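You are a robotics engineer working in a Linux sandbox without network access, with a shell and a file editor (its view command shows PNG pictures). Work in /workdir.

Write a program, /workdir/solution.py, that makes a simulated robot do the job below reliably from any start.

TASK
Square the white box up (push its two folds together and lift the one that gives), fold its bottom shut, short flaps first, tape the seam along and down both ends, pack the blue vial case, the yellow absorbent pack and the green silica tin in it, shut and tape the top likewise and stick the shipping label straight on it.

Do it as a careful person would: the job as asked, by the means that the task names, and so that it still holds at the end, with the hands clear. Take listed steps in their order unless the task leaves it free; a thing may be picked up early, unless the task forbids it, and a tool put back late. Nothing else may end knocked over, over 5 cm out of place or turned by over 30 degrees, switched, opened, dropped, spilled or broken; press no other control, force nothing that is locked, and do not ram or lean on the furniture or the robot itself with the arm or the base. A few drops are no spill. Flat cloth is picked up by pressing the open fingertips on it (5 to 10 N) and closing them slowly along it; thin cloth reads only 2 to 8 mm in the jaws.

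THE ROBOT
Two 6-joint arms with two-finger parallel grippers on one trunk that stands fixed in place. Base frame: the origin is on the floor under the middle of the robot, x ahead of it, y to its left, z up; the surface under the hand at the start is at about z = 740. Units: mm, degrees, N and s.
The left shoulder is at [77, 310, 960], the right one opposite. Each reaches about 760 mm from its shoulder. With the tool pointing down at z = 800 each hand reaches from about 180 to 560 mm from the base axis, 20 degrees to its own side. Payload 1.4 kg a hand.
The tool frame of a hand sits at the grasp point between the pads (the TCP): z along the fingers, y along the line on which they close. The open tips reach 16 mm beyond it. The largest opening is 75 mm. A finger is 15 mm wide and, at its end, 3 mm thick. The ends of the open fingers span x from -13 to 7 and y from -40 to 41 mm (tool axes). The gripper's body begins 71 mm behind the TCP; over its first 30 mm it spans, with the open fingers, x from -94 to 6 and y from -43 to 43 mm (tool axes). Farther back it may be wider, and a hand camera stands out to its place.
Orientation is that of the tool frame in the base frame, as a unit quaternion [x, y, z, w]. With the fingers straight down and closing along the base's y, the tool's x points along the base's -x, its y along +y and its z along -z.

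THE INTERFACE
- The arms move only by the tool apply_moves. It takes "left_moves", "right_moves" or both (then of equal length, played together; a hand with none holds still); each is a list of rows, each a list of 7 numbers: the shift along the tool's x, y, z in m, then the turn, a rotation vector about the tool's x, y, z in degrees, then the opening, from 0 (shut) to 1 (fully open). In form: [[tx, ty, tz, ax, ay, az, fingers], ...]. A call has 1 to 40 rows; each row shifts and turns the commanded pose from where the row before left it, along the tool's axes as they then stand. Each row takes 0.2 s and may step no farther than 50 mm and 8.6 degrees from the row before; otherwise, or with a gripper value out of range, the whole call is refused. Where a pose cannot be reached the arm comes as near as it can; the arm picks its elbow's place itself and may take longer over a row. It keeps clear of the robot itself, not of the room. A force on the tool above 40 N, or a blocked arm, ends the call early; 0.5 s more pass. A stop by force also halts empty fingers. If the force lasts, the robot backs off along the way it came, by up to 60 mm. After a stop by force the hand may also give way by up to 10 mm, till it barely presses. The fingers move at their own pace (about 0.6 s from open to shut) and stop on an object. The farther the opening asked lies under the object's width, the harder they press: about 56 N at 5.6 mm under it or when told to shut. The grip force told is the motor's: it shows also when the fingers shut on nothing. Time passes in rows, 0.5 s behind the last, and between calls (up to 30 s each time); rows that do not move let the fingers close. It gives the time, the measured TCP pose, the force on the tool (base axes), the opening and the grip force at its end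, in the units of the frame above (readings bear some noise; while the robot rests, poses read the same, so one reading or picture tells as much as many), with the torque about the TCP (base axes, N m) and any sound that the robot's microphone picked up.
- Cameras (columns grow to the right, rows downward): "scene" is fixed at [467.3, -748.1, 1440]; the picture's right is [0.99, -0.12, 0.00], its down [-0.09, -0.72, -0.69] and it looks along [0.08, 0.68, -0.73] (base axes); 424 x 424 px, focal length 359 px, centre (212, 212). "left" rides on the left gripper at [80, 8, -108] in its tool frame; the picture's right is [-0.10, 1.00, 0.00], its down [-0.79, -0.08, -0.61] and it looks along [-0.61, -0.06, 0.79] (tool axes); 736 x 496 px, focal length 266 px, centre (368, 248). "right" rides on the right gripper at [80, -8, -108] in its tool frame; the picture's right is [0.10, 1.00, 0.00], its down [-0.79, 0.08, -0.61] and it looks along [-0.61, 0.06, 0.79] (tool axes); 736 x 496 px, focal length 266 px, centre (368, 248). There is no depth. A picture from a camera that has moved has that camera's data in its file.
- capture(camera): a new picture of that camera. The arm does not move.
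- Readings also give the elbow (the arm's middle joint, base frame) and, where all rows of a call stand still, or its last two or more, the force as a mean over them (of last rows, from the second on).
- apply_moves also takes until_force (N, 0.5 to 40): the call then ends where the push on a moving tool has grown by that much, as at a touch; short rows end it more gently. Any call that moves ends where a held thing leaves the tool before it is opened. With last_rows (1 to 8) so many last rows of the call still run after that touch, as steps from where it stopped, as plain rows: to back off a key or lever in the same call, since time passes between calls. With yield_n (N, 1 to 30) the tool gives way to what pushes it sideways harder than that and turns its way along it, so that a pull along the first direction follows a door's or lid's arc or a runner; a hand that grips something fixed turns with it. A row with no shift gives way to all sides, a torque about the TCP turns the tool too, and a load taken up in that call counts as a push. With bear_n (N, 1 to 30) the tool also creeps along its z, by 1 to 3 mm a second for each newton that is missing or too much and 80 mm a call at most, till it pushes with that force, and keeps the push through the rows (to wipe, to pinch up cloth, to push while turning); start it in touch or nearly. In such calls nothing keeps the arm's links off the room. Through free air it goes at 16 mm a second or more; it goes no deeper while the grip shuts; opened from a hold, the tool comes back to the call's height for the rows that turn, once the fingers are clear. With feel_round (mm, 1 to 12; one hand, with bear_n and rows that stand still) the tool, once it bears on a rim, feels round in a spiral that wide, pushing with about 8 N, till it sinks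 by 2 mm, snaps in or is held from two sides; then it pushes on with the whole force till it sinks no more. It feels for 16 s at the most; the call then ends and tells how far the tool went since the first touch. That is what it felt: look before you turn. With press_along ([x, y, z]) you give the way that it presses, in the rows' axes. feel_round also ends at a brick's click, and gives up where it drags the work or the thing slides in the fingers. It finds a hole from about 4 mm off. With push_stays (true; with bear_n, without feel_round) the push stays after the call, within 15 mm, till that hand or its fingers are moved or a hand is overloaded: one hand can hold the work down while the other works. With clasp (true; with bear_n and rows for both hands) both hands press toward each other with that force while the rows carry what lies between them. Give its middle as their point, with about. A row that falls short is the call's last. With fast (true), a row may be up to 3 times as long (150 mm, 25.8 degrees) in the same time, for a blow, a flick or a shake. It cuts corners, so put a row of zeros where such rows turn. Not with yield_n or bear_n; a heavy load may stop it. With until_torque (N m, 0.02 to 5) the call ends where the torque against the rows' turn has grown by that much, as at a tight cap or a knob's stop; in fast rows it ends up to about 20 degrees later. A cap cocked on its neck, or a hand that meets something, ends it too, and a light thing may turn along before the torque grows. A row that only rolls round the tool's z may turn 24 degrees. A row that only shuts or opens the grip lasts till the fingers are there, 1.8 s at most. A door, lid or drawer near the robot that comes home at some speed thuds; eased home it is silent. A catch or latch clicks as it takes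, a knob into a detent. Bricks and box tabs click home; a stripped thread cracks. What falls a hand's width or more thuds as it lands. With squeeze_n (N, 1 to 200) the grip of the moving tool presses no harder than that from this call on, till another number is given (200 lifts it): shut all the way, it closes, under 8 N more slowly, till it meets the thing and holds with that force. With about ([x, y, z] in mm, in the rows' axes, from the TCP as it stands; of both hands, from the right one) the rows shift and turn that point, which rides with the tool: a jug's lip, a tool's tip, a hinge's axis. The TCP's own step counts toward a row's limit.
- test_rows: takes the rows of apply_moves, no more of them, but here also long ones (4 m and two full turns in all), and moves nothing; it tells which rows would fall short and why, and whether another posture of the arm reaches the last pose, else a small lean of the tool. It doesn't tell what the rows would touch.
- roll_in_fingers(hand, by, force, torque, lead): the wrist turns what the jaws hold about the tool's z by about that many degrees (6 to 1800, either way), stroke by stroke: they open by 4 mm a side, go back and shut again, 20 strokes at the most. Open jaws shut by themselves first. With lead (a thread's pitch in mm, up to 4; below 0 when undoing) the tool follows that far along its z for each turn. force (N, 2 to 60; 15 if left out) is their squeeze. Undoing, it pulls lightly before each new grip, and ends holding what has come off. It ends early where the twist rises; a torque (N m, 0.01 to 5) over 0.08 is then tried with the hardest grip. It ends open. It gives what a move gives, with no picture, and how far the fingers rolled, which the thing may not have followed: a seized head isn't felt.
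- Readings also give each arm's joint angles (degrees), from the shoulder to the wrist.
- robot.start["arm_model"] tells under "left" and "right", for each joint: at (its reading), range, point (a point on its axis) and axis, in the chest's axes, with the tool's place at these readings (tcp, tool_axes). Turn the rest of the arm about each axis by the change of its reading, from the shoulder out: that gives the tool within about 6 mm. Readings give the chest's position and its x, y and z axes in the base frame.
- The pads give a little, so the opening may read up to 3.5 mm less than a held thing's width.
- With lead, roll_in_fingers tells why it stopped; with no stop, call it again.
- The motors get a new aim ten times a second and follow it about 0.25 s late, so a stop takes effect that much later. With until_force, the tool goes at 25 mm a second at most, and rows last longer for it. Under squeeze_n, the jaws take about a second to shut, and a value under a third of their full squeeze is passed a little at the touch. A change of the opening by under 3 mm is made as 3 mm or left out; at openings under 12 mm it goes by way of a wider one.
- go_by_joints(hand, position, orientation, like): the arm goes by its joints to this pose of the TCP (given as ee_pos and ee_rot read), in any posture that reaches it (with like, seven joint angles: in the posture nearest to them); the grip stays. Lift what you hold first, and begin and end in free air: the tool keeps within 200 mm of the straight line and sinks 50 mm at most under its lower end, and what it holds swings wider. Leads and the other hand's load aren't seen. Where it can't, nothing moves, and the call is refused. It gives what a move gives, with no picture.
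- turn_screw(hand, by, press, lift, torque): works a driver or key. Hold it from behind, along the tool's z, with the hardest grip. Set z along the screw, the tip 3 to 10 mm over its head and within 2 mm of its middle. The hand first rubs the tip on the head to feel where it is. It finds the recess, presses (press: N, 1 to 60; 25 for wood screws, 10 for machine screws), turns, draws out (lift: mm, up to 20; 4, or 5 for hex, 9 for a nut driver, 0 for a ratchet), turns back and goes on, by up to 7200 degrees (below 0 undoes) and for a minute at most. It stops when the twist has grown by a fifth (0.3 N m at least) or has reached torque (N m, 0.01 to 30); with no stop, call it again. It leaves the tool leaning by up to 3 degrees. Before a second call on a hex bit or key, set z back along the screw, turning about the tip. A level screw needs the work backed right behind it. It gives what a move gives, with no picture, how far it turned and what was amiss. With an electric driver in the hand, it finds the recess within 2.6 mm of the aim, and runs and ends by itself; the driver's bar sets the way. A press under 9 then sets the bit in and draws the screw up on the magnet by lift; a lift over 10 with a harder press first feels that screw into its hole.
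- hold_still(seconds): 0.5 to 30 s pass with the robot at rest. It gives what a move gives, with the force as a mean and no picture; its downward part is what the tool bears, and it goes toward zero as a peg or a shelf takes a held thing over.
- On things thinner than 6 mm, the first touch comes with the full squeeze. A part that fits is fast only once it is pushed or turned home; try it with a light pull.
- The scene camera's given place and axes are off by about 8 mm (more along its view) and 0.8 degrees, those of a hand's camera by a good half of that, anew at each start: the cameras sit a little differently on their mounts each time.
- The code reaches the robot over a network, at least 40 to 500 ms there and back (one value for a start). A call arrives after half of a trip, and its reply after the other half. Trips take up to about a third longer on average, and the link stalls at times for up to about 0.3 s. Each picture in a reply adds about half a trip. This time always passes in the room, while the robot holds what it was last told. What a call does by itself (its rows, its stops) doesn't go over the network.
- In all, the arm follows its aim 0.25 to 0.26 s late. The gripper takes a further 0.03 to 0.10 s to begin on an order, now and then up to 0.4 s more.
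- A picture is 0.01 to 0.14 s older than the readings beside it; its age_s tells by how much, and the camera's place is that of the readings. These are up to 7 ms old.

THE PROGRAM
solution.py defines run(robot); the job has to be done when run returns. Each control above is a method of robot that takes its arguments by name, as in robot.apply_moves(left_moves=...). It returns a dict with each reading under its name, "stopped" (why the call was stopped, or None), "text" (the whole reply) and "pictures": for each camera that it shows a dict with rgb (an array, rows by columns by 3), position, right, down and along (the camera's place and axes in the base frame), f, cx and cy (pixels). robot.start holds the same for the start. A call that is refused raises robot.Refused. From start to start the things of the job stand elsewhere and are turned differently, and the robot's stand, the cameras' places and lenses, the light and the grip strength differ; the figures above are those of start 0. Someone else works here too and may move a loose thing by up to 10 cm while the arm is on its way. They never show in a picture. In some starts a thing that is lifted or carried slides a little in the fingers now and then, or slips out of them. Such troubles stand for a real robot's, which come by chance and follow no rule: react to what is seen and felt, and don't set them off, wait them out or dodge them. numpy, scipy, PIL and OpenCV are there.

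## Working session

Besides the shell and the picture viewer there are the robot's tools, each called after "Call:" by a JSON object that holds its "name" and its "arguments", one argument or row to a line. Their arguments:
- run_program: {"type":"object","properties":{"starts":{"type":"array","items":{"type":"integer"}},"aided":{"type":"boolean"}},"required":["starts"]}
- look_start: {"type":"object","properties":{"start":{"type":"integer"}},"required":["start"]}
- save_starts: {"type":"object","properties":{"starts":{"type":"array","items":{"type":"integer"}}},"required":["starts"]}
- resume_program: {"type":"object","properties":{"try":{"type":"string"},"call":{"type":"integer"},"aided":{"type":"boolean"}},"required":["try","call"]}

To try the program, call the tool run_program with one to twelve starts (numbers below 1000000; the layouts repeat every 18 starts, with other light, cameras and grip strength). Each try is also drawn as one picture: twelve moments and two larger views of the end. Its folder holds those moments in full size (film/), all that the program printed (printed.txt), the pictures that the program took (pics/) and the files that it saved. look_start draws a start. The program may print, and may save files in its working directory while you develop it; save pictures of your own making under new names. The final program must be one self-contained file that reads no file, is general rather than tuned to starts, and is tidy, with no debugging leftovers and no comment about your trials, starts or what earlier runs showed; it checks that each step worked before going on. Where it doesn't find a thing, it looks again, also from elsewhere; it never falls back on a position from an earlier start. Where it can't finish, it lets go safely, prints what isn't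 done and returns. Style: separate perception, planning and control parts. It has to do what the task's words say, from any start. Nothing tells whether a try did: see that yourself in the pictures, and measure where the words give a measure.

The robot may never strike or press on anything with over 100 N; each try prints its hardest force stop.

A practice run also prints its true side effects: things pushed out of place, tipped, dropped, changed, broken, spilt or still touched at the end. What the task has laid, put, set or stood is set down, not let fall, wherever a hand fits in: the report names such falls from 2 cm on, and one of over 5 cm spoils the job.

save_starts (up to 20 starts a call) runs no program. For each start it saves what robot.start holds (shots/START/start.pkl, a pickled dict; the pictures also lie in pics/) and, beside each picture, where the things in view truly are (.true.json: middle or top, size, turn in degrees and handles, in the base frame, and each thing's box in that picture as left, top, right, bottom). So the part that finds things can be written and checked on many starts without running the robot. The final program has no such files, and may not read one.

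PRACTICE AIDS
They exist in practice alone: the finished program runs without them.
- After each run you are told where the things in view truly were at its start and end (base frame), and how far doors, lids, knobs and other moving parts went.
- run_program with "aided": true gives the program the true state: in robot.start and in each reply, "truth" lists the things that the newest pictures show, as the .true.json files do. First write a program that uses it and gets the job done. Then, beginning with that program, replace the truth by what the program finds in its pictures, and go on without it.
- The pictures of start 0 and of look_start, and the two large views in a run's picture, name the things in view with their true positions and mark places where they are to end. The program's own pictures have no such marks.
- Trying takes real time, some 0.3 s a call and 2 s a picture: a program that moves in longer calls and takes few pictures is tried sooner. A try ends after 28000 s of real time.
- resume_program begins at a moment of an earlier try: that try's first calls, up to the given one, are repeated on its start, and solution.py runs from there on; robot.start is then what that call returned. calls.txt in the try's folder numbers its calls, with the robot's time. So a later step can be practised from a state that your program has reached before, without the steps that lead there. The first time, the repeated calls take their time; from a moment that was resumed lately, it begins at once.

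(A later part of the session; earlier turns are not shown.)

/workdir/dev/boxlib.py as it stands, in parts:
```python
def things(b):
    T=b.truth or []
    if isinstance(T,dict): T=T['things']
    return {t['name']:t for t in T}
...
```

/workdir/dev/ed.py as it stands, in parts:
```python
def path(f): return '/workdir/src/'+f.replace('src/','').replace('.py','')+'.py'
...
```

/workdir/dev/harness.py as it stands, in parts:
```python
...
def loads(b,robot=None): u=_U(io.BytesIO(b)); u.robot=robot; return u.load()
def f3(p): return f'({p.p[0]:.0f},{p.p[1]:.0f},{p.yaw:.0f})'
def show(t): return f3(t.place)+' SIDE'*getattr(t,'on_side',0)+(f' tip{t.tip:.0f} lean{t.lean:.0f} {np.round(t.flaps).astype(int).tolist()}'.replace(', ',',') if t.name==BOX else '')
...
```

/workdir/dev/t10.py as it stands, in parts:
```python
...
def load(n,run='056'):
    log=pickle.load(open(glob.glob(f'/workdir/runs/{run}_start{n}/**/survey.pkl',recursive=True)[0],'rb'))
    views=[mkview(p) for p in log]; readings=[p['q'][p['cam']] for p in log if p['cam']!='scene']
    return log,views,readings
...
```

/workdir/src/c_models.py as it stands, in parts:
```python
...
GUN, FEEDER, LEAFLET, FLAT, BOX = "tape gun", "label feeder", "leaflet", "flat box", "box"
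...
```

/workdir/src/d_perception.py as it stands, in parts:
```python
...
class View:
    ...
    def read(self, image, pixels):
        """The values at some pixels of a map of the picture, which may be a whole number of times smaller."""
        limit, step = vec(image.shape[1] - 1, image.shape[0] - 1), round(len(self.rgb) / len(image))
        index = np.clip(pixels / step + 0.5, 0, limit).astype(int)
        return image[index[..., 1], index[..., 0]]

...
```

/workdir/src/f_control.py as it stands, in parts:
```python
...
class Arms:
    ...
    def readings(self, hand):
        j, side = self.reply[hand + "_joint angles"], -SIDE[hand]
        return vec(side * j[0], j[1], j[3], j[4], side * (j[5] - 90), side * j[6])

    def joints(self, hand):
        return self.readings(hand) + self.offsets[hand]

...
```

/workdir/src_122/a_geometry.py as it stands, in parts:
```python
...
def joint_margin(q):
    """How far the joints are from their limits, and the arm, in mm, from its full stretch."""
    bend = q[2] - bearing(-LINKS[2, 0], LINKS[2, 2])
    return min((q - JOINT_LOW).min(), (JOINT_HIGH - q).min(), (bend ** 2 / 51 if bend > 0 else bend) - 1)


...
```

```bash
cd /workdir && cat src/e_planning.py src/e_planning2.py
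```

```text
# ======================================================================================
# Planning
# ======================================================================================

FINGERTIP = vec(0, 0, 15)
RANDOM = np.random.default_rng(0)

# Where a tool is to be, how far its fingers are open (None: as they are), and the force with
# which it is to push at a point of its own.
Aim = namedtuple("Aim", "tool grip push at", defaults=(None, ZERO, FINGERTIP))


def told_joints(hand, aim, offsets, burden=0.0):
    """The joint angles to command so that the tool is at its aim and pushes as it should."""
    q = joints_at(hand, aim.tool)
    torque = burden + (jacobian(hand, q, aim.tool @ aim.at).T @ aim.push if aim.push.any() else 0)
    return q - offsets + np.degrees(torque / JOINT_STIFFNESS)


TRAVEL_GAP = 22.0
JOINT_STEP = 4.0


class Route:
    """Finds a way in joint space for one arm, round blocks and the other arm."""

    def __init__(self, hand, offsets, shape_at, blocks, other_arm, start, goal):
        self.hand, self.offsets, self.shape_at = hand, offsets, shape_at
        self.blocks, self.other_arm = blocks, other_arm
        self.start, self.goal, self.gap = start, goal, TRAVEL_GAP
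        self.ends = [(q, self.clearance(q)) for q in (start, goal)]
        self.margin = min(5.0, joint_margin(start - offsets), joint_margin(goal - offsets)) - 0.1

    def clearance(self, q):
        shape = self.shape_at(q)
        return min(gaps(shape, self.blocks).min(), gap_between(guarded(self.hand, q, shape), self.other_arm))

    def is_free(self, q):
        """Near its two ends the way may lie as close to things as the ends themselves do."""
        needed = min(self.gap, *(gap - 2 + self.gap / 60 * np.abs(q - end).max() for end, gap in self.ends))
        return joint_margin(q - self.offsets) >= self.margin and joint_margin(q) > 0 and self.clearance(q) >= needed

    def is_open(self, a, b):
        return all(self.is_free(q) for q in joint_line(a, b, JOINT_STEP / 2)[::-1])

    def find(self):
        for self.gap, tries in ((TRAVEL_GAP, 300), (TRAVEL_GAP / 2, 1200)):
            way = [self.start, self.goal] if self.is_open(self.start, self.goal) else self._search(tries)
            if way:
                return way
        raise Trouble(f"the {self.hand} arm finds no free way")

    def _search(self, tries):
        low, high = np.minimum(self.start, self.goal), np.maximum(self.start, self.goal)
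        trees = [self._sprout(self.start), self._sprout(self.goal)]
        for attempt in range(tries):
            spread = 25 + attempt / 8
            target = np.clip(RANDOM.uniform(low - spread, high + spread), JOINT_LOW, JOINT_HIGH)
            one = self._grow(trees[attempt % 2], target, 8)
            two = self._grow(trees[1 - attempt % 2], one[-1], 200)
            if np.allclose(one[-1], two[-1]):
                way = one + two[-2::-1]
                return self._shorten(way[::-1] if attempt % 2 else way)
        return None

    def _sprout(self, root):
        """A tree whose first branches lead the tool straight up, back and outward."""
        tool, tree = tool_at(self.hand, root), [[root]]
        ways_out = UP, -tool.R[:, 2], vec(0, SIDE[self.hand], 0)
        for direction in (*ways_out, *map(sum, combinations(ways_out, 2))):
            way = [root]
            for distance in range(10, 160, 10):
                q = joints_at(self.hand, tool.shifted(direction * distance))
                if np.abs(q - way[-1]).max() > 3 * JOINT_STEP or not self.is_free(q):
                    break
                way = way + [q]
                tree.append(way)
        return tree

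    def _grow(self, tree, target, steps):
        """A tree is a list of ways from its root; the nearest one is led on toward the target."""
        way = min(tree, key=lambda w: np.linalg.norm(w[-1] - target))
        for q in joint_line(way[-1], target, JOINT_STEP * 0.75)[:steps]:
            if not self.is_free(q):
                break
            way = way + [q]
            tree.append(way)
        return way

    def _shorten(self, way):
        short, at = [way[0]], 0
        while at < len(way) - 1:
            ahead = range(len(way) - 1, at + 1, -2)
            at = next((k for k in ahead if self.is_open(way[at], way[k])), at + 1)
            short.append(way[at])
        return short


def joint_line(a, b, step):
    return np.linspace(a, b, int(np.abs(b - a).max() / step) + 2)[1:]


def mirrored(hand, q):
    """A posture of the left arm, as this arm takes it."""
    side = SIDE[hand]
    return np.asarray(q, float) * vec(side, 1, 1, 1, side, side)


def leaning(toward, by, yaw=0.0):
    """The tool pointing down, turned by yaw, then leant so that it points toward a bearing."""
    return rot_z(toward) @ rot_y(-by) @ rot_z(yaw - toward) @ DOWN


# --- scripts, and how they are fitted to the table ------------------------------------

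# The aims of the hands, the model of the thing that they work on, whether the fingers may touch
# it, the model of a thing that the first of the hands carries, and whether the pose is binding.
Pose = namedtuple("Pose", "aims worked touching carried binding")
Plan = namedtuple("Plan", "values place script worst in_the_way")
# An arm's shape: whole, in two parts, and as the robot takes it to be; its shortfalls toward
# its joints' limits and the table, and those toward the things that stand about.
Posture = namedtuple("Posture", "shape fingers rest as_told strain nearness")
# A shortfall is 0 where there is ample room and 10 where there is none left.
AMPLE, BEARABLE = 4.0, 7.5


class Script(dict):
    """Named runs of poses. A hand that has no aim in a pose stays where it is."""

    def add(self, name, worked=None, touching=True, carried=None, **aims):
        self.setdefault(name, []).append(Pose(aims, worked, touching, carried, True))

    def then(self, following):
        """Makes the place at which this script ends suit the one that is to follow."""
        self["then"] = [pose._replace(binding=False) for pose in following.poses[::2]]
        return self

    @property
    def poses(self):
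        aims, poses = {}, []
        for pose in (pose for run in self.values() for pose in run):
            aims = {**pose.aims, **{hand: aim for hand, aim in aims.items() if hand not in pose.aims}}
            poses.append(pose._replace(aims=aims))
        return poses

    @property
    def sweep(self):
        """Balls for all that moves."""
        groups = []
        for pose in self.poses:
            groups += [arm_shape(hand, joints_at(hand, aim.tool), aim.grip) for hand, aim in pose.aims.items()]
            groups += [bulk(model) for model in (pose.worked, pose.carried) if model]
        return balls(*groups)


class Recipe:
    """Writes a script for things from free values: ranges as (least, usual, most), choices as lists."""

    def __init__(self, write, free, station=None, values=()):
        self.write, self.free, self.station, self.values = write, free, station, dict(values)

    def __call__(self, *things, **values):
        usual = {name: free[0] if isinstance(free, list) else free[1] for name, free in self.free.items()}
        return self.write(*things, **{**usual, **self.values, **values})

    def given(self, **values):
        """The same recipe with these values settled."""
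        free = {name: free for name, free in self.free.items() if name not in values}
        return Recipe(self.write, free, self.station, {**self.values, **values})

    def like(self, values):
        """The same recipe with these values as its usual ones."""
        free = {name: (free[0], values[name], free[2]) if isinstance(free, tuple)
                else sorted(free, key=lambda choice: choice != values[name]) for name, free in self.free.items()}
        return Recipe(self.write, free, self.station, self.values)

    def at(self, station):
        return Recipe(self.write, self.free, station, self.values)

    def here(self):
        return self.at(None)


def recipe(station=None, **free):
    """A station holds the ranges of x, y and yaw within which the thing may be shifted first."""
    return lambda write: Recipe(write, free, station)


def bulk(model):
    return balls((model.edges[::2], 2.0), (model.skin[::3], 2.0))


def shortfall(room, wanted):
    return 10 * np.maximum(1 - np.asarray(room) / wanted, 0)


class Planner:
    """Tunes a recipe till its poses are within reach and clear of what stands about."""

    def __init__(self, bench, offsets, thing, *also_handled):
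        self.bench, self.offsets, self.thing, self.also_handled = bench, offsets, thing, also_handled
        handled = [one.name for one in (thing, *also_handled)]
        others = [other for other in bench.things.values() if other.name not in handled]
        groups = [bench.fixtures] + [other.model.blocks for other in others]
        self.names = np.array(["fixtures"] + [other.name for other in others])
        self.blocks = [b for group in groups for b in group]
        self.firsts = np.cumsum([0] + [len(group) for group in groups[:-1]])
        self.already = np.max([self._crowding(one.model) for one in (thing, *also_handled)], axis=0)
        self._postures = {}

    def plan(self, recipe, movable=(), content_with=AMPLE):
        """A plan for the thing where it stands if that will do, and round the movable items if that can be."""
        plan = self._plan_at(recipe, None, movable)
        if plan.worst > content_with and recipe.station:
            shifted = self._plan_at(recipe, recipe.station, movable)
            if shifted.worst < plan.worst - 2 * (plan.worst < BEARABLE):
                plan = shifted
        if plan.worst > BEARABLE:
            raise NoRoom(f"there is no room to work on the {self.thing.name}")
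        return plan

    def _plan_at(self, recipe, station, movable):
        plan = self._tune(recipe, station, movable)
        if plan.worst < BEARABLE and plan.in_the_way:
            around = self._tune(recipe.like(plan.values), station, ())
            if around.worst < AMPLE:
                return around
        return plan

    def _tune(self, recipe, station, movable):
        ranges = {name: free for name, free in recipe.free.items() if isinstance(free, tuple)}
        choices = {name: free for name, free in recipe.free.items() if isinstance(free, list)}
        choices = [dict(zip(choices, chosen)) for chosen in product(*choices.values())]
        low, usual, high = np.array([*ranges.values(), *(station or ())], float).reshape(-1, 3).T
        scale, fixed = (high - low) / 4, ~np.isin(self.names, list(movable))
        low, high = (low - usual) / scale, (high - usual) / scale

        def weigh(steps, chosen):
            numbers = usual + steps * scale
            values = {**dict(zip(ranges, numbers)), **chosen}
            place = level(*numbers[-3:]) if station else None
            script = recipe(self.thing.at(place or self.thing.place), *self.also_handled, **values)
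            own, others = self.shortfalls(script)
            misfit = np.concatenate([own.ravel(), others[:, fixed].ravel()])
            in_the_way = self.names[~fixed & (others.max(0) > AMPLE)].tolist()
            return np.concatenate([misfit, 0.7 * steps]), Plan(values, place, script, misfit.max(), in_the_way)

        def best(starts, count):
            return sorted(starts, key=lambda start: np.linalg.norm(weigh(*start)[0]))[:count]

        def starts():
            yield from best([(0 * usual, chosen) for chosen in choices], 2)
            yield from best([(0.8 * RANDOM.uniform(low, high), choices[k % len(choices)])
                             for k in range(5 * len(usual))], 8)

        plans = []
        for steps, chosen in starts():
            if len(usual):
                steps = descend(lambda steps: weigh(steps, chosen)[0], steps, low, high)
            plans.append(weigh(steps, chosen)[1])
            good_enough = min(AMPLE + 0.8 * (len(plans) - 1), BEARABLE - 0.5)
            if min(plan.worst for plan in plans) < good_enough or recipe.station and not station:
                break
        return min(plans, key=lambda plan: plan.worst)

    def _nearness(self, shape, wanted):
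        return shortfall(np.minimum.reduceat(gaps(shape, self.blocks), self.firsts), wanted)

    def _crowding(self, model):
        """How far a thing comes too near to each of the others and, last, to the table's edge."""
        low = model.edges[model.edges[:, 2] < TABLE + 14]
        return np.append(self._nearness(bulk(model), 22), shortfall(self.bench.inset(low).min(initial=99) + 35, 35))

    def _posture(self, hand, aim):
        key = hand, aim.grip, aim.tool.p.tobytes(), aim.tool.R.tobytes(), aim.push.tobytes()
        if key not in self._postures:
            if len(self._postures) > 1000:
                self._postures.clear()
            q, told = joints_at(hand, aim.tool), told_joints(hand, aim, self.offsets[hand])
            shape = arm_shape(hand, q, aim.grip)
            fingers, rest = (Balls(*(part[(shape.radii == 0) == kind] for part in shape)) for kind in (True, False))
            margin = min(joint_margin(q), joint_margin(told) + 1)
            self._postures[key] = Posture(
                shape, fingers, rest, guarded(hand, told, arm_shape(hand, told, aim.grip)),
                shortfall((margin, gaps(rest, [self.bench.table])[0]), (12, 14)), self._nearness(shape, 20))
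        return self._postures[key]

    def shortfalls(self, script):
        """For each pose: those of the hands at their work, and those toward each other thing."""
        own, others = [], []
        for pose in script.poses:
            mine, near = np.zeros(11), np.zeros((4, len(self.names)))
            arms = [self._posture(hand, aim) for hand, aim in pose.aims.items()]
            for k, arm in enumerate(arms):
                mine[4 * k:4 * k + 2], near[k] = arm.strain, arm.nearness
                if pose.worked:
                    mine[4 * k + 2] = shortfall(gaps(arm.rest, pose.worked.blocks).min(), 10)
                    mine[4 * k + 3] = shortfall(gaps(arm.fingers, pose.worked.blocks).min() + 11 * pose.touching, 8)
            if len(arms) == 2:
                room = gap_between(arms[0].as_told, arms[1].as_told)
                mine[8] = shortfall(min(room, gap_between(arms[0].shape, arms[1].shape)) if room < 70 else room, 30)
            if pose.carried:
                near[2] = self._nearness(bulk(pose.carried), 16)
                if len(arms) == 2:
                    mine[9] = shortfall(gaps(arms[1].shape, pose.carried.blocks).min(), 14)
                elif pose.worked and not pose.touching:
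                    mine[9] = shortfall(gaps(bulk(pose.carried), pose.worked.blocks).min(), 25)
            if pose.worked:
                *near[3], mine[10] = np.maximum(self._crowding(pose.worked) - self.already, 0)
            own.append(mine if pose.binding else AMPLE * mine / (mine + 8))
            others.append(near if pose.binding else AMPLE * near / (near + 8))
        return np.array(own), np.vstack(others)

    def free_spot(self, hand, sweep):
        """A place for the thing within easy reach, well away from all else and from a sweep."""
        spots = GRID[::3, ::3].reshape(-1, 3)
        reach = np.linalg.norm((spots - arm_base(hand))[:, :2], axis=1)
        spots = spots[(reach > 260) & (reach < 500) & (self.bench.inset(spots) > 45) & (spots[:, 1] < self.bench.left - 130)]
        reach = np.linalg.norm((spots - arm_base(hand))[:, :2], axis=1)
        low = sweep.centres[:, 2] - sweep.radii < TABLE + 60
        swept = (cdist(spots[:, :2], sweep.centres[low, :2]) - sweep.radii[low]).min(1, initial=999)
        beside = np.array([gaps(balls((spot + UP * 25, 0)), self.blocks).min() for spot in spots])
        worth = (np.minimum(swept, 110) + np.minimum(beside, 100) + 0.25 * np.minimum(SIDE[hand] * spots[:, 1], 450)
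                 - 0.05 * np.linalg.norm(spots - self.thing.place.p, axis=1) - 0.6 * np.maximum(reach - 410, 0))
        size = self.thing.size[0] / 2
        worth[(swept < size + 20) | (beside < size + 20)] = -np.inf
        if np.isinf(worth.max(initial=-np.inf)):
            raise Trouble(f"there is no free place for the {self.thing.name}")
        return spots[worth.argmax()]


def descend(misfit, values, low, high):
    """The values between bounds, sought from the ones given, that make the sum of squared misfits small."""
    now = misfit(values)
    for _ in range(10):
        if np.abs(now).max() < 1.5:
            break
        slopes = np.column_stack([misfit(values + step * 0.05) - now for step in np.eye(len(values))]) / 0.05
        pull = -slopes.T @ now
        slopes[:, ((values <= low) & (pull < 0)) | ((values >= high) & (pull > 0))] = 0
        trials = [np.clip(values - np.linalg.solve(slopes.T @ slopes + damping * np.eye(len(values)), slopes.T @ now),
                          low, high) for damping in (0.3, 5, 60, 800)]
        after, best = min(((misfit(trial), trial) for trial in trials), key=lambda pair: pair[0] @ pair[0])
        gain = now @ now - after @ after
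        if gain > 0:
            values, now = best, after
        if gain < 1 + 0.03 * now @ now:
            break
    return values
```

```bash
cd /workdir && cat dev/lib.py | cut -c1-220; sed -n 95,209p src/a_geometry.py
```

```text
import pickle,glob,time,sys
for f in sorted(glob.glob('/workdir/src/[a-y]_*.py')): exec(compile(open(f).read(),f,'exec'))
exec(open('/workdir/dev/harness.py').read())
np.set_printoptions(precision=1,suppress=True,linewidth=200)
def given(p): return Frame(p['position'],np.column_stack([p['right'],p['down'],p['along']]))
def mkview(p,white=np.ones(3)):
    c=p['cam']; robot=balls(*(arm_shape(h,p['q'][h],p['w'][h]/75) for h in HANDS))
    return View(c,p,given(p) if c=='scene' else tool_at(c,p['q'][c])@camera_mount(c),robot,white,110)
def truth_of(log):
    T={}
    for p in log:
        t=p['truth'] or []; t=t['things'] if isinstance(t,dict) else t
        for x in t: T[x['name']]=x
    return T
def true_frames(T):
    o={}
    for n,k,d in ((CASE,CASE,0),(PACK,PACK,0),(TIN,TIN,0),(GUN,'red tape gun',0),(FEEDER,'label feeder',90)):
        if k in T: o[n]=level(*T[k]['centre'][:2],T[k]['yaw']+d)
    if GUN in o: o[GUN]=o[GUN]@Frame((37.5,8.5,0))
    if 'white box' in T: o[FLAT]=level(*T['white box']['centre'][:2],T['white box']['yaw']+90)@Frame((0,-75,0))
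    if 'box leaflet' in T: o[LEAFLET]=level(*T['box leaflet']['centre'][:2],T['box leaflet']['yaw']+90)@Frame((-96.5,0,0))
    return o
def overlay(view,model,blocks=(),scale=1):
    im=cv2.resize(view.rgb[:,:,::-1],None,fx=scale,fy=scale,interpolation=cv2.INTER_CUBIC); m=cv2.resize(view.free,im.shape[1::-1])==0; im[m]=(im[m]*0.7+[60,0,0]).astype(np.uint8)
    s=view.shows(model.edges,[*model.blocks,*blocks]); u=(view.project(model.edges[s])[0]+.5)*scale-.5
    for x in u: cv2.circle(im,tuple((x*16).astype(int).tolist()),20,(255,0,255),-1,cv2.LINE_AA,4)
    return im
def montage(ims,cols,w=None,name='a'):
    if w: ims=[cv2.resize(i,(w,int(i.shape[0]*w/i.shape[1])),interpolation=cv2.INTER_AREA) for i in ims]
    H=max(i.shape[0] for i in ims); W=max(i.shape[1] for i in ims); ims=[cv2.copyMakeBorder(i,0,H-i.shape[0],0,W-i.shape[1],0) for i in ims]; ims+=[ims[0]*0]*(-len(ims)%cols)
    cv2.imwrite(f'/workdir/v/{name}.png',np.vstack([np.hstack(ims[i:i+cols]) for i in range(0,len(ims),cols)]))
def diff(a,b,period=360): return np.r_[(a.p-b.p)[:2],wrap(a.yaw-b.yaw,period)]

def look_of(r,n):
    o=loads(open(glob.glob(f'/workdir/runs/{r}*/look{int(n):03d}.pkl')[0],'rb').read()); vs=[]
    for name,p,cam,free,white in o['views']:
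        v=View(name,{**p,'rgb':cv2.imdecode(p['rgb'],1)},cam,None,white,110); v.free=cv2.imdecode(free,0); vs.append(v)
    b=Bench(); b.near,b.right,b.left=o['bench']; b.things.update(o['things']); o['views'],o['bench']=vs,b; return o
def line(a, b, spacing):
    a, b = np.asarray(a, float), np.asarray(b, float)
    return np.linspace(a, b, int(np.linalg.norm(b - a) / spacing) + 2)


class Frame:
    """A place and an orientation. With @ it carries another frame, or points."""

    def __init__(self, p=ZERO, R=EYE):
        self.p, self.R = np.asarray(p, float), R

    def __matmul__(self, other):
        if isinstance(other, Frame):
            return Frame(self.p + self.R @ other.p, self.R @ other.R)
        return self.p + np.asarray(other, float) @ self.R.T

    @property
    def inverse(self):
        return Frame(-self.p @ self.R, self.R.T)

    @property
    def yaw(self):
        return bearing(self.R[1, 0], self.R[0, 0])

    def shifted(self, shift):
        return Frame(self.p + shift, self.R)

    def raised(self, height):
        return self.shifted(UP * height)

    def backed(self, distance):
        return self.shifted(-distance * self.R[:, 2])

    def apart(self, other):
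        """The distance and the angle to another frame."""
        return np.linalg.norm(other.p - self.p), np.linalg.norm(turn_of(self.R.T @ other.R))

    def toward(self, other, share):
        return Frame(self.p + (other.p - self.p) * share,
                     self.R @ rot(turn_of(self.R.T @ other.R) * share))


def level(x, y, yaw, z=TABLE):
    return Frame((x, y, z), rot_z(yaw))


def placing(point, at, R):
    """The frame with orientation R that has its own point at the given place."""
    return Frame(at - R @ np.asarray(point, float), R)


# --- the arms -------------------------------------------------------------------------

HANDS = ("left", "right")
SIDE = {"left": 1.0, "right": -1.0}
OTHER = {"left": "right", "right": "left"}
JOINT_LOW, JOINT_HIGH = vec(-148, -88, 2, -88, -88, -118), vec(148, 118, 175, 88, 88, 118)
JOINT_AXES = (2, 1, 1, 1, 0, 2)
JOINT_STIFFNESS = vec(320, 320, 320, 15, 14.5, 11)          # N m per radian
LINKS = vec((20, 0, 0), (0, 0, 264), (-60, 0, 245), (0, 0, 74), (0, 0, 0), (44, 0, 166.3))
FULL_OPENING = 75.0
DOWN = axes((0, 0, -1), (-1, 0, 0))


def arm_base(hand):
    return vec(60, 300 * SIDE[hand], 960)


def chain(hand, q):
    """The frames of the six joints and of the tool."""
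    frames = [Frame(arm_base(hand), rot_z(q[0]))]
    turns = rot_y(q[1]), rot_y(q[2]), rot_y(q[3]), rot_x(q[4]), rot_z(q[5]), EYE
    for link, turn in zip(LINKS, turns):
        frames.append(frames[-1] @ Frame(link, turn))
    return frames


def tool_at(hand, q):
    return chain(hand, q)[-1]


def joints_at(hand, tool):
    """The joint angles for a pose of the tool; they pass their limits if it is out of reach."""
    wrist = tool @ -LINKS[5] - arm_base(hand)
    swing = bearing(wrist[1], wrist[0])
    R = rot_z(-swing) @ tool.R
    sideways = -np.degrees(np.arcsin(np.clip(R[1, 2], -1, 1)))
    pitch = (bearing(R[0, 2], R[2, 2]) + 60) % 360 - 60
    out = np.hypot(wrist[0], wrist[1]) - LINKS[0, 0] - LINKS[3, 2] * sin(pitch)
    height = wrist[2] - LINKS[3, 2] * cos(pitch)
    upper, fore = LINKS[1, 2], np.linalg.norm(LINKS[2])
    bend_cos = (out ** 2 + height ** 2 - upper ** 2 - fore ** 2) / (2 * upper * fore)
    bend = np.degrees(np.arccos(np.clip(bend_cos, -1, 1)) - 2 * max(bend_cos - 1, 0))
    shoulder = bearing(out, height) - bearing(fore * sin(bend), upper + fore * bend_cos)
    elbow = bend + bearing(-LINKS[2, 0], LINKS[2, 2])
    roll = Frame(ZERO, (rot_y(pitch) @ rot_x(sideways)).T @ R).yaw
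    return vec(swing, shoulder, elbow, pitch - shoulder - elbow, sideways, roll)


def joint_margin(q):
    """How far the joints are from their limits, and the arm, in mm, from its full stretch."""
    bend = q[2] - bearing(-LINKS[2, 0], LINKS[2, 2])
    return min((q - JOINT_LOW).min(), (JOINT_HIGH - q).min(), (bend ** 2 / 51 if bend > 0 else bend) - 1)


def jacobian(hand, q, point):
    """How far a point that rides with the tool moves (m) for a radian of each joint."""
    frames = chain(hand, q)[:6]
    directions = np.array([f.R[:, k] for f, k in zip(frames, JOINT_AXES)])
    return np.cross(directions, (point - np.array([f.p for f in frames])) / 1000).T


def camera_mount(hand):
    side = SIDE[hand]
    return Frame((80, 8 * side, -108), axes((-0.61, -0.06 * side, 0.79), (-0.10 * side, 1, 0)))
```

```bash
cd /workdir && cat > dev/t1.py <<'EOF'
import sys; sys.path.insert(0,'dev'); from lib import *
n,job=loads(open('runs/130_start72/cp_r543.pkl','rb').read())
A=job.arms; h='right'
print(A.reply[h+'_joint angles'],A.readings(h),A.offsets[h],A.joints(h),joint_margin(A.joints(h)),joint_margin(A.readings(h)))
n,job=loads(open('runs/130_start72/cp_r539.pkl','rb').read())
A=job.arms; h='right'
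print(A.reply[h+'_joint angles'],A.readings(h),A.offsets[h],A.joints(h),joint_margin(A.joints(h)),joint_margin(A.readings(h)))
print(A.reply['text'][:600])
print({k:show(t) for k,t in job.things.items()},f3(job.homes[GUN]))
st=pickle.load(open('shots/4/start.pkl','rb')); print(st['arm_model']['right'])
EOF
python dev/t1.py; sed -n 530,545p runs/130_start72/calls.txt | cut -c1-200; grep -n "pe gun" runs/130_start72/log.txt | cut -c1-150
```

```text
[-34.3, 77.1, 0.0, 17.2, 83.0, 55.9, -86.0] [-34.3  77.1  17.2  83.  -34.1 -86. ] [-1.6  0.1 -0.2  2.4  0.8 -3.3] [-35.9  77.2  17.   85.4 -33.3 -89.3] -0.7998699630590016 -0.7680745284847688
[-34.3, 76.9, 0.0, 17.5, 82.8, 55.9, -86.0] [-34.3  76.9  17.5  82.8 -34.1 -86. ] [-1.6  0.1 -0.2  2.4  0.8 -3.3] [-35.9  77.   17.3  85.2 -33.3 -89.3] -0.7605195868526917 -0.7258484709764303
clock: 1162.0
left_ee_pos: [304.1, 231.6, 992.9]
left_ee_rot: [0.094, 0.95, -0.097, 0.28]
left_force: [-0.5, -0.8, 0.3]
left_ft_torque: [0.01, -0.01, -0.01]
left_grip_width: 74.6
left_gripper_force: 0.0
left_joint angles: [10.0, -25.7, 0.0, 125.4, 46.8, 81.7, 1.2]
left_elbow: [-32.8, 316.0, 1197.9]
right_ee_pos: [533.2, -554.3, 824.6]
right_ee_rot: [-0.423, 0.857, 0.126, 0.266]
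right_force: [-0.5, 0.5, 0.1]
right_ft_torque: [0.03, -0.03, 0.0]
right_grip_width: 52.8
right_gripper_force: 0.1
right_joint angles: [-34.3, 76.9, 0.0, 17.5, 82.8, 55.9, -86.0]
right_elbow: [288.9, -456.0, 1019.9]
ches
{'label feeder': '(669,171,3)', 'leaflet': '(832,-186,3)', 'box': '(500,-174,136) tip0 lean0 [90,90,90,90]', 'tape gun': '(577,-432,54)'} (648,-504,24)
{'at': [30.09, 14.06, 0.0, 88.82, 77.01, 89.63, 29.84], 'range': [[-148.0, 173.0], [-88.0, 118.0], [0.0, 0.0], [2.0, 175.0], [-88.0, 88.0], [2.0, 178.0], [-118.0, 118.0]], 'point': [[60.0, -300.0, -40.9], [77.3, -289.9, 0.0], [77.3, -289.9, 0.0], [132.8, -257.8, 256.1], [351.0, -131.3, 260.0], [385.3, -111.5, 186.1], [351.1, -131.0, 150.7]], 'axis': [[0.0, 0.0, 1.0], [-0.5014, 0.8652, 0.0], [0.0, 0.0, 0.0], [-0.5014, 0.8652, 0.0], [-0.5014, 0.8652, 0.0], [-0.8652, -0.5014, -0.002], [-0.0015, 0.0066, -1.0]], 'slides': [False, False, False, False, False, False, False], 'tcp': [306.9, -130.4, 19.8], 'tool_axes': [[-1.0, -0.0045, 0.0015], [-0.0045, 1.0, 0.0066], [-0.0015, 0.0066, -1.0]]}
530 1149.3 s capture
531 1149.5 s capture
532 1149.7 s capture
533 1158.5 s apply_moves
534 1158.6 s capture
535 1158.8 s capture
536 1159.0 s capture
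537 1160.4 s apply_moves
538 1161.2 s go_by_joints
539 1162.0 s go_by_joints
540 1162.9 s go_by_joints
541 1163.7 s go_by_joints
542 1164.7 s apply_moves
543 1167.6 s apply_moves
544 1183.4 s go_by_joints
545 1184.2 s go_by_joints
45:  [137] pe gun (648,-504,24) T (662,-485,26) z769 0s
47:  [141] pe gun (648,-504,24) T (662,-485,26) z769 0s
49:  [153] pe gun (570,-425,53) T (583,-407,55) z769 0s
66:  [195] pe gun (570,-426,53) T (583,-407,55) z769 0s
67:  [199] pe gun (568,-425,53) T (583,-407,55) z769 0s
81:  [230] pe gun (571,-430,54) T (586,-411,55) z769 0s
178:  [488] pe gun (571,-429,53) T (586,-411,55) z769 0s
179:  [492] pe gun (572,-429,54) T (586,-411,55) z769 0s
192:  [523] pe gun (574,-434,54) T (590,-413,55) z769 0s
195:   put the tape gun back
197:  [536] pe gun (577,-432,54) T (590,-413,55) z769 0s
```

```bash
cd /workdir && sed -n 260,560p src/e_planning3.py
```

```text
    def add(name, angle, **how):
        script.add(name, carton.folded(max(angle, 35), *LONG_FLAPS).without(*SHORT_FLAPS),
                   right=on_flap(carton, 2, axes(right, Y), right_along, angle, **how),
                   left=on_flap(carton, 3, axes(left, Y), left_along, angle, **how))

    script = Script()
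    add("ready", 15, out=20, radius=105)
    for angle, force in ((15, 0), (35, 0), (55, 3), (75, 4), (90, 6), (97, 7)):
        add("fold", angle, force=force)
    for angle, force, radius in ((88, 3, 50), (65, 0, 46), (40, 0, 46), (15, 0, 55)):
        add("leave", angle, force=force, radius=radius)
    add("leave", 15, out=20, radius=105)
    script.result = carton.expected(46, *LONG_FLAPS)
    return script


@recipe(station=TAPING_STATION, hold_along=(50, 68, 85), hold_tilt=(22, 32, 38), brace_along=(-30, 45, 62),
        brace_toward=(100, 130, 150), brace_tilt=(35, 62, 76), brace_grip=(0.6, 0.8, 1), flip=[0, 180])
def taping(carton, gun, grasp, hold_along, hold_tilt, brace_along, brace_toward, brace_tilt, brace_grip, flip,
           clearance=10):
    """The left hand holds the flaps shut, then steadies the box; the right one rolls the tape on.

    A box that stands on its open flaps is steadied lightly, as it sways under a load.
    """
    script, top, box = Script(), carton.top, replace(carton, flaps=SHUT).solid
    wall = END_WALL + ROLLER_RADIUS

    def roll(name, along, height, lean, push=ZERO, **left):
        R = axes(Y, (-sin(lean), 0, -cos(lean)))
        place = top @ placing(ROLLER, vec(along, 0, height), R)
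        aim = Aim(place @ grasp, 0.0, top.R @ push, grasp.inverse @ ROLLER)
        script.add(name, box, carried=gun.at(place).model, right=aim, **left)

    def hold(height, force=0, back=0):
        return touch(top, (hold_along + back, 0, height), axes((-sin(hold_tilt), 0, -cos(hold_tilt)), X), -UP, force, 1.0)

    def brace(height, force=0):
        across = -66 + brace_grip * FULL_OPENING / 2 * abs(cos(brace_toward))
        return touch(top, (brace_along, across, height), leaning(brace_toward, brace_tilt, brace_toward + flip),
                     -UP, force, brace_grip)

    # The arm is so soft at the roller that it is led clear past each corner before it presses the other way.
    on_top, pause = ROLLER_RADIUS, -25
    roll("ready", -wall - 40, -25, -2, left=hold(95, back=20))
    for height, force in ((45, 0), (0, 12), (0, 26)):
        script.add("hold", box, left=hold(height, force))
    for along, height, force in ((-wall - 15, -TAPE_END, 0), (-wall, -TAPE_END, 0), (-wall, -TAPE_END, 5), (-wall, -14, 5)):
        roll("wall", along, height, -10, X * force)
    roll("corner", -wall, on_top + clearance, -3, 3 * X)
    roll("corner", 8 - END_WALL, on_top + clearance, -3)
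    roll("start", 8 - END_WALL, on_top, -3, -6 * UP)
    roll("start", pause, on_top, 0, -6 * UP)
    for name, aim in (("let go", hold(0)), ("let go", hold(35)), ("swap", brace(35)),
                      ("brace", brace(0)), ("brace", brace(0, 12))):
        roll(name, pause, on_top, 0, -6 * UP, left=aim)
    for along, lean, force in ((40, 20, 6), (80, 35, 6), (END_WALL - 6, 50, 5), (END_WALL + 6, 55, 2)):
        roll("finish", along, on_top, lean, -force * UP)
    for height in (on_top, -4 - clearance):
        roll("down", wall + clearance, height, 60)
    for height in (-4 - clearance, 6 - TAPE_END):
        roll("down", wall, height, 60, -5 * X, left=brace(0, 28 if carton.bottom_shut else 17))
    roll("cut", wall, -TAPE_END, 30, -4 * X)
    roll("leave", wall + clearance + 10, -TAPE_END, 30)
    roll("leave", wall + clearance + 10, 45, 30, left=brace(0))
    script.add("leave", box, left=brace(35))
    return script


@recipe(station=((385, 440, 490), (-170, -10, 130), (62, 90, 118)),
        x=(365, 480, 540), y=(-170, -10, 130), yaw=(65, 90, 115), cant=(8, 12, 15), roll=(12, 25, 42), up=(30, 42, 48))
def laying_down(carton, x, y, yaw, cant, roll, up):
    """The open fingertips clasp the end walls and turn the open end from below toward the robot."""
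    fin = vec(0, -cos(roll), -sin(roll))

    def clasp(box, gap, force=0):
        return both(lambda hand, side: touch(
            box.frame, (side * (END_WALL + gap), -up, 0),
            axes(-side * X * cos(cant) - fin * sin(cant), -fin), -side * X, force, 1.0))

    script, lying = Script(), replace(carton, place=level(x, y, yaw), tip=90.0)
    script.add("ready", carton.solid, **clasp(carton, 25))
    for force in (0, 15):
        script.add("take", carton.solid, **clasp(carton, 0, force))
    for share in np.linspace(0, 1, 7):
        box = replace(carton, place=carton.place.toward(lying.place, share).raised(14), tip=180 - 90 * share)
        script.add("turn", box.solid, **clasp(box, 0, 15))
    for gap, force in ((0, 15), (0, 0), (25, 0)):
        script.add("leave", lying.solid, **clasp(lying, gap, force))
    script.result = lying
    return script.then(standing_up(lying, x=420, y=y))


def grasp_of(point, tilt, flipped=False, turn=0.0):
    """The tool in a thing's frame, pointing down and along its x."""
    return Frame(ZERO, rot_z(turn)) @ Frame(point, axes((sin(tilt), 0, -cos(tilt)), X if flipped else -X))


# The gun can be worked only with this grasp, which is out of reach unless it lies near and at an angle.
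WORKING_GRASP = grasp_of((-85.5, HANDLE[1], 21), 15, flipped=True)


def carrying_grasp(tilt, flipped=False):
    return grasp_of((-99.5, HANDLE[1], 21), tilt, flipped)


def add_taking(script, thing, hand, grasp, lift, beside=None):
    tool, opening, beside = thing.place @ grasp, thing.holding.opening, beside and padded(beside, 6)
    script.add("ready", beside, False, **{hand: Aim(tool.backed(75), opening), OTHER[hand]: REST[OTHER[hand]]})
    script.add("near", beside, False, **{hand: Aim(tool.backed(45), opening)})
    script.add("take", beside, False, **{hand: Aim(tool, opening)})
    script.add("take", thing.model, **{hand: Aim(tool, opening)})
    script.add("lift", beside, False, **{hand: Aim(tool.raised(lift), 0.0)})
    script.grasp = grasp


def moving(thing, hand, grasp, goal, lift, beside=None):
    script = Script()
    add_taking(script, thing, hand, grasp, lift, beside)
    for place in way(thing.place.raised(lift), goal.raised(lift), count=8):
        script.add("carry", beside, False, thing.at(place).model, **{hand: Aim(place @ grasp, 0.0)})
    for back in (0, 75):
        script.add("leave", beside, False, **{hand: Aim((goal @ grasp).backed(back), thing.holding.opening)})
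    script.result = thing.at(goal)
    return script


def item_grasp(item, tilt, ahead, flipped, end, spin):
    if item.name == TIN:
        return grasp_of((0, 0, item.size[2] - 12), tilt, flipped, spin - item.place.yaw if item.is_round else end)
    return grasp_of((ahead, 0, item.size[2] - 10), tilt, flipped, end)


@recipe(tilt=(0, 15, 55), spin=(-100, 0, 100), turn=(-90, 0, 90), lift=(12, 20, 120), end=[0, 180], flipped=[False, True])
def setting_aside(item, hand, spot, tilt, spin, turn, lift, end, flipped):
    """An oblong item is best laid pointing ahead, as it is then easy to grip for packing."""
    grasp = item_grasp(item, tilt, 0, flipped, end, spin)
    yaw = item.place.yaw if item.is_round else 180 * round(item.place.yaw / 180)
    return moving(item, hand, grasp, level(*spot[:2], yaw + turn), lift)


@recipe(toward=(-70, 0, 70), tilt=(10, 25, 38), roll=(-100, 0, 100), heading=(-70, 0, 70), distance=(60, 100, 130))
def drawing_in(item, hand, toward, tilt, roll, heading, distance):
    """A fingertip on top of an item that cannot be gripped where it lies slides it toward the arm."""
    x, y, _ = item.place.p - arm_base(hand)
    script, outward = Script(), bearing(y, x)
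    R, drag = leaning(outward + toward, tilt, outward + toward + roll), rot_z(outward + heading) @ -X

    def add(name, share, height, force=0, pull=0, **other):
        script.result = item.at(item.place.shifted(drag * distance * share))
        aim = touch(Frame(), script.result.place.p - 8 * drag + UP * (item.size[2] + height), R, -UP, force)
        script.add(name, script.result.model, **{hand: aim._replace(push=aim.push + drag * pull)}, **other)

    add("ready", 0, 45, **{OTHER[hand]: REST[OTHER[hand]]})
    for share, height, force, pull in ((0, 0, 0, 0), (0, 0, 6, 0), (0.3, 0, 6, 3), (0.65, 0, 6, 3), (1, 0, 6, 3),
                                       (1, 0, 0, 0), (1, 45, 0, 0)):
        add("draw", share, height, force, pull)
    return script


@recipe(toward=(-50, 0, 50), tilt=(10, 30, 70), heading=(-60, 0, 60), distance=(50, 120, 160))
def hauling_gun(gun, toward, tilt, heading, distance):
    """The fingertips pinch the boss on the hub of a gun whose handle is out of reach, and slide it toward the arm."""
    x, y, _ = gun.place.p - arm_base("right")
    script, outward = Script(), bearing(y, x)
    R, drag = leaning(outward + toward, tilt, outward + toward), rot_z(outward + heading) @ -X

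    def add(name, share, height, force, grip, **other):
        script.result = gun.at(gun.place.shifted(drag * distance * share))
        aim = touch(Frame(), script.result.place @ HUB + UP * height, R, -UP, force, 0.7)
        script.add(name, script.result.model, right=aim._replace(grip=grip), **other)

    add("ready", 0, 45, 0, 0.7, left=REST["left"])
    for force in (0, 4):
        add("take", 0, 0, force, 0.7)
    for share in (0, 0.3, 0.65, 1):
        add("haul", share, 0, -2, 0.0)
    for height in (0, 0, 0, 45):
        add("leave", 1, height, 0, 0.7)
    return script


@recipe(x=(400, 520, 640), y=(-560, -420, -250), yaw=(30, 62, 100), lift=(15, 25, 60), tilt=(-30, 20, 55),
        flipped=[False, True])
def parking_gun(gun, x, y, yaw, lift, tilt, flipped):
    """The gun is laid down at an angle at which the working grasp is within reach."""
    script = moving(gun, "right", carrying_grasp(tilt, flipped), level(x, y, yaw), lift)
    script.update({"next " + name: run for name, run in taking_gun(script.result).items()})
    return script


@recipe(station=((400, 480, 560), (-170, -40, 130), (85, 120, 150)), lift=(20, 40, 60), tilt=(5, 20, 50))
def returning_gun(carton, gun, home, lift, tilt):
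    return moving(gun, "right", carrying_grasp(tilt), home, lift, carton.solid)


@recipe()
def taking_gun(gun):
    script = Script()
    add_taking(script, gun, "right", WORKING_GRASP, 60)
    return script


FLOOR = HALF_CARD - SHORT_HINGE


# Where each item lies across the box; the tin lies on the case. All keep to the middle of its
# length, where the short flaps can swing down past them.
STOWAGE = {CASE: -38, PACK: 38, TIN: -38}


@recipe(station=((360, 420, 480), (-170, 0, 150), (55, 90, 125)),
        tilt=(0, 10, 30), ahead=(-10, 5, 20), along=(-7, 0, 7), cant=(13, 15, 17), spin=(-100, 0, 100),
        end=[0, 180], flipped=[False, True])
def packing(carton, item, hand, base, tilt, ahead, along, cant, spin, end, flipped):
    """An item goes in lengthwise, canted so that the body of the hand stays in the middle of the box."""
    script, width, across = Script(), item.size[1], STOWAGE[item.name]
    grasp = item_grasp(item, tilt, ahead, flipped, end, spin)
    add_taking(script, item, hand, grasp, 60, carton.solid)
    heading = spin - item.place.yaw if item.is_round else end
    R = rot_x(np.sign(across) * cant) @ rot_z(90 + 90 * SIDE[hand] - heading)

    def add(name, height, share, play):
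        place = Frame((along, across * share, FLOOR + base + width / 2 * sin(cant) + height), R)
        script.add(name, carton.model, share == 1,
                   **{hand: Aim(carton.frame @ place @ grasp, (width + play) / FULL_OPENING)})

    clear = LONG_HINGE + FLAP + 14 - FLOOR - base
    add("above", clear, 0, 0)
    for height, share in ((95 - base, 0.45), (50 - base, 1), (0, 1)):
        add("lower", height, share, 0)
    for height, share in ((30, 1), (105 - base, 0.45), (clear, 0)):
        add("leave", height, share, 9)
    return script


@recipe(spin=(-50, 0, 50), nod=(-18, 0, 18), pan=(-24, 0, 24), height=(285, 305, 335), hand=list(HANDS))
def peering(carton, spin, nod, pan, height, hand):
    """A hand's camera looks down into the open box."""
    script, R = Script(), rot_z(spin + 90 - 90 * SIDE[hand]) @ rot_x(nod) @ rot_y(pan) @ DOWN
    tool = Frame(carton.frame @ (UP * height), R) @ camera_mount(hand).inverse
    script.add("ready", carton.solid, False, **{**REST, hand: Aim(tool, 1.0)})
    return script


PINCHING_TIP = vec(-3, 0, 16)


def pitched(grasp, pitch):
    """A grasp of the label, turned down about the fingertips."""
    return placing(PINCHING_TIP, grasp @ PINCHING_TIP, rot_y(pitch) @ grasp.R)


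@recipe(swing=(-45, 0, 45), aside=(-15, 0, 15), pitch=(0, 14, 40), flipped=[False, True])
def peeling(feeder, swing, aside, pitch, flipped):
    """The left hand pinches by its faces the end of the label that stands out, and lifts it off the feeder."""
    script, label, opening = Script(), feeder.place @ Frame(LABEL_PLACE), HOLDING[LABEL].opening
    pinch = vec(LABEL_PINCH - LABEL_SIZE[0] / 2 - 8 * abs(sin(swing)), aside, 0)
    script.grasp = placing(PINCHING_TIP, pinch, rot_z(swing) @ axes(X, Y * (1 - 2 * flipped)))
    tool = label @ pitched(script.grasp, pitch)
    script.add("ready", feeder.model, False, left=Aim(tool.backed(45), opening), right=REST["right"])
    script.add("take", FEEDER_BODY.at(feeder.place), left=Aim(tool, opening))
    for along, height in ((0, 8), (4, 25), (14, 50), (14, 100)):
        script.add("peel", left=Aim(tool.shifted(label.R @ vec(along, 0, height)), 0.0))
    return script


@recipe(station=((420, 490, 560), (-230, -130, 40), (85, 128, 160)), pitch=(20, 23, 34),
        press_toward=(-10, 45, 110), press_tilt=(10, 22, 36), press_roll=(-100, 0, 100), half=[-1, 1])
def labelling(carton, grasp, pitch, press_toward, press_tilt, press_roll, half):
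    """The label's hanging end is set on first. The right hand holds it while the left lets go.

    It is then dabbed down all over; rubbing would drag the box along.
    """
    script, box, length = Script(), carton.solid, LABEL_SIZE[0]
    label = carton.top @ Frame((0, half * 30, 0), rot_z(180))

    def lay(height, grip=0.0, back=0):
        nearer = length - np.sqrt(length ** 2 - min(height, 60) ** 2)
        return Aim(label @ pitched(grasp, pitch).shifted((nearer - back, 0, height + grip * FULL_OPENING / 2)), grip)

    def press(height, force=0, along=22, across=0):
        R = label.R.T @ leaning(press_toward, press_tilt, press_toward + press_roll)
        return touch(label, (along, across, height), R, -UP, force)

    script.add("ready", box, left=lay(105), right=Aim(press(100).tool.backed(60), 0.0))
    for height in (65, 45, 25, 12, 4):
        script.add("lay", box, left=lay(height))
    for height, force in ((30, 0), (0, 0), (0, 8)):
        script.add("press", box, right=press(height, force))
    for height, back in ((4, 0), (4, 0), (4, 35), (40, 70)):
        script.add("let go", box, left=lay(height, 0.2, back))
    script.add("let go", box, right=press(16))
    script.add("away", box, left=REST["left"])
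    for along, across in product(np.linspace(-50, 50, 7), (-27, 0, 27)):
        for height, force in ((16, 0), (0, 7), (0, 7), (16, 0), (16, 0)):
            script.add("dab", box, right=press(height, force, along, across))
    script.add("dab", box, right=press(60))
    return script
```

```bash
cd /workdir && cat runs/1{22,26,27,30}_start*/log.txt | grep -E "^ [a-z_]+ .*w[5-9]\.[0-9]" | grep -E "marg[12]@[a-z ]+[0-9]+=[5-9]" | sed -E 's/->\([^)]*\)//; s/w[0-9.]+ [0-9]+s//; s/\[[^]]*\]//' | awk '{r=$1; for(i=2;i<=NF;i++) if($i ~ /^marg/) {split($i,a,"="); if(a[2]>=5) print r, $i}}' | sed -E 's/[0-9]+=/=/' | sort | uniq -c | sort -k2,2 -k3,3; grep -l "out of reach" runs/1[0-3]?_start*/log.txt | while read f; do echo $f; grep "out of reach" $f | cut -c1-230 | head -2; done
```

```text
      1 laying_down marg1@ready=5
      1 laying_down marg1@ready=6
      2 laying_down marg1@take=5
      3 laying_down marg1@take=6
      1 laying_down marg2@take=5
      1 laying_down marg2@take=6
      1 opening marg1@over=5
      2 packing marg1@above=5
      2 packing marg1@above=6
      2 packing marg1@ready=5
      2 packing marg1@ready=6
      1 returning_gun marg1@ready=6
      1 taping marg1@wall=5
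runs/130_start72/log.txt
  [537] TEXT right hand out of reach, approached as far as the arm can: row 1 (row 1: joint 4 at its end (1 is at the shoulder); short by 3.0 mm and 0.0 degrees)
```

```bash
cd /workdir && cat > dev/t1.py <<'EOF'
import re,glob,numpy as np
np.set_printoptions(precision=1,suppress=True,linewidth=200)
for d in sorted(glob.glob('runs/130_start*')+glob.glob('runs/127_start6*')):
    R={'l':[],'r':[]}
    for l in open(d+'/moves.txt'):
        p=l.split('|'); n,f,_=p[0].split()[:3]
        if f not in('prepare','least_folded','put_back','let_go','lay_label','lookouts','survey'): continue
        for s in p[1:]:
            m=re.match(r' ?([lr]) at \[(.*?)\] off \[(.*?)\]',s)
            R[m[1]].append([int(n),*map(float,m[3].split())])
    o=d[5:]
    for h in 'lr':
        a=np.array(R[h]); o+=' | '+h
        for lo,hi in((30,200),(200,400),(400,700)):
            s=a[(a[:,0]>=lo)&(a[:,0]<hi)]; o+=f' {s[:,1:].mean(0)}'
    print(o)
EOF
python dev/t1.py
```

```text
127_start60 | l [ 0.6 -1.8 -3. ] [ 0.8 -2.  -3.5] [ 0.4 -3.1 -2.8] | r [-0.6  1.3 -0.1] [ 1.2  0.8 -0.6] [ 2.5  1.2 -2.6]
127_start61 | l [-2.9  0.5 -1.8] [-2.1  0.3 -1.3] [-1.1  0.4  0.5] | r [-0.1 -0.5  0.2] [ 2.6 -2.8 -0.5] [ 2.8 -3.5  0.4]
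127_start62 | l [-0.9 -1.3  0.3] [-1.2 -3.6  0.8] [-1.3 -2.7  1. ] | r [-1.4  0.4 -0.1] [-0.3 -1.5  0.2] [ 0.1 -2.   0.1]
127_start63 | l [-0.2 -0.8 -0.8] [-0.4  0.1 -0.5] [ 0.9 -0.8  0.5] | r [-1.5 -1.  -0.1] [-0.6 -0.4 -1. ] [ 0.1 -2.1 -0.8]
127_start64 | l [ 0.1 -1.  -1.9] [ 1.5 -1.3 -2.6] [ 3.9 -2.5 -3.2] | r [ 0.5 -1.3 -0.1] [ 2.8 -1.1  1.2] [ 3.8 -0.1  0.3]
127_start65 | l [-1.7  0.9 -0.4] [-4.1  1.6  0.7] [-4.6  2.6  0.4] | r [-2.7  2.4  0.4] [-2.4  1.6 -0.5] [-3.4  1.9 -0.7]
127_start66 | l [-1.2 -1.6 -2.3] [-0.3 -2.4 -2.8] [-0.1 -3.1 -3.6] | r [-2.  -1.3  0.3] [-2.  -2.9  0.4] [-1.5 -5.2 -1.3]
127_start67 | l [-1.4 -1.1 -2.4] [-2.4  0.2 -4.8] [-1.3 -0.1 -5.3] | r [-1.  -0.  -0.8] [ 0.6 -0.7 -0.9] [ 2.1 -0.5 -0.4]
130_start68 | l [ 0.  -0.4  1.6] [-0.3 -0.3  0.1] [-1.4 -1.3  2.7] | r [-3.2 -0.5  0.4] [-1.9 -0.4  0. ] [-1.5  0.7 -1.1]
130_start69 | l [-2.8 -1.6 -2.1] [-3.7 -1.6 -1.1] [-1.  -0.3  0.3] | r [-2.9  1.5 -1.1] [-4.1  1.3 -0.9] [-1.  -0.5  0.1]
130_start70 | l [ 0.4 -1.6  0.6] [ 0.6 -2.2  2.6] [-0.6 -3.2  2. ] | r [-1.2  0.9 -0.8] [-1.4  0.4 -2.7] [-0.4  0.5 -4.2]
130_start71 | l [-1.3 -0.9 -1.1] [ 0.3 -1.  -1.9] [ 1.2  1.2 -2.4] | r [-0.4  2.4  0.9] [1.  1.2 0.7] [0.1 0.5 0.8]
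130_start72 | l [-0.3 -1.7 -0. ] [-0.8 -2.3  1.8] [-2.6 -2.3  2.5] | r [-0.7  0.1 -1.4] [ 1.4 -0.9 -1.2] [ 2.4 -0.9 -1.9]
130_start73 | l [-1.3  0.5  0.4] [-0.4  2.7  1.8] [-1.8  3.5  2.6] | r [ 0.3  1.1 -1. ] [ 1.8  0.5 -2.3] [ 2.9  1.2 -2.2]
130_start74 | l [-2.7 -1.6 -1.2] [-1.7 -1.4 -1.4] [-1.7 -1.5 -1.3] | r [ 0.3 -0.4 -2.1] [-0.3 -1.4 -6.6] [-0.9 -1.9 -7. ]
130_start75 | l [-0.5 -2.1  0.7] [ 0.7 -4.1  1.3] [ 1.7 -3.1  1. ] | r [-1.6  1.3 -0.6] [-4.  -0.4 -0.8] [-4.1 -0.1 -1.2]
130_start76 | l [-1.6 -1.2 -0.2] [ 0.8 -0.7 -0.6] [ 1.6 -0.5 -1.3] | r [-1.4  2.  -1.5] [-0.2  0.3 -0.5] [ 1.   0.1 -0.1]
130_start77 | l [-1.2  0.1 -0.2] [-1.1 -1.3 -0.7] [ 0.2 -2.5  1. ] | r [-1.6 -1.3 -3.8] [ 1.3 -2.5 -5.4] [-0.2 -2.8 -6.7]
```

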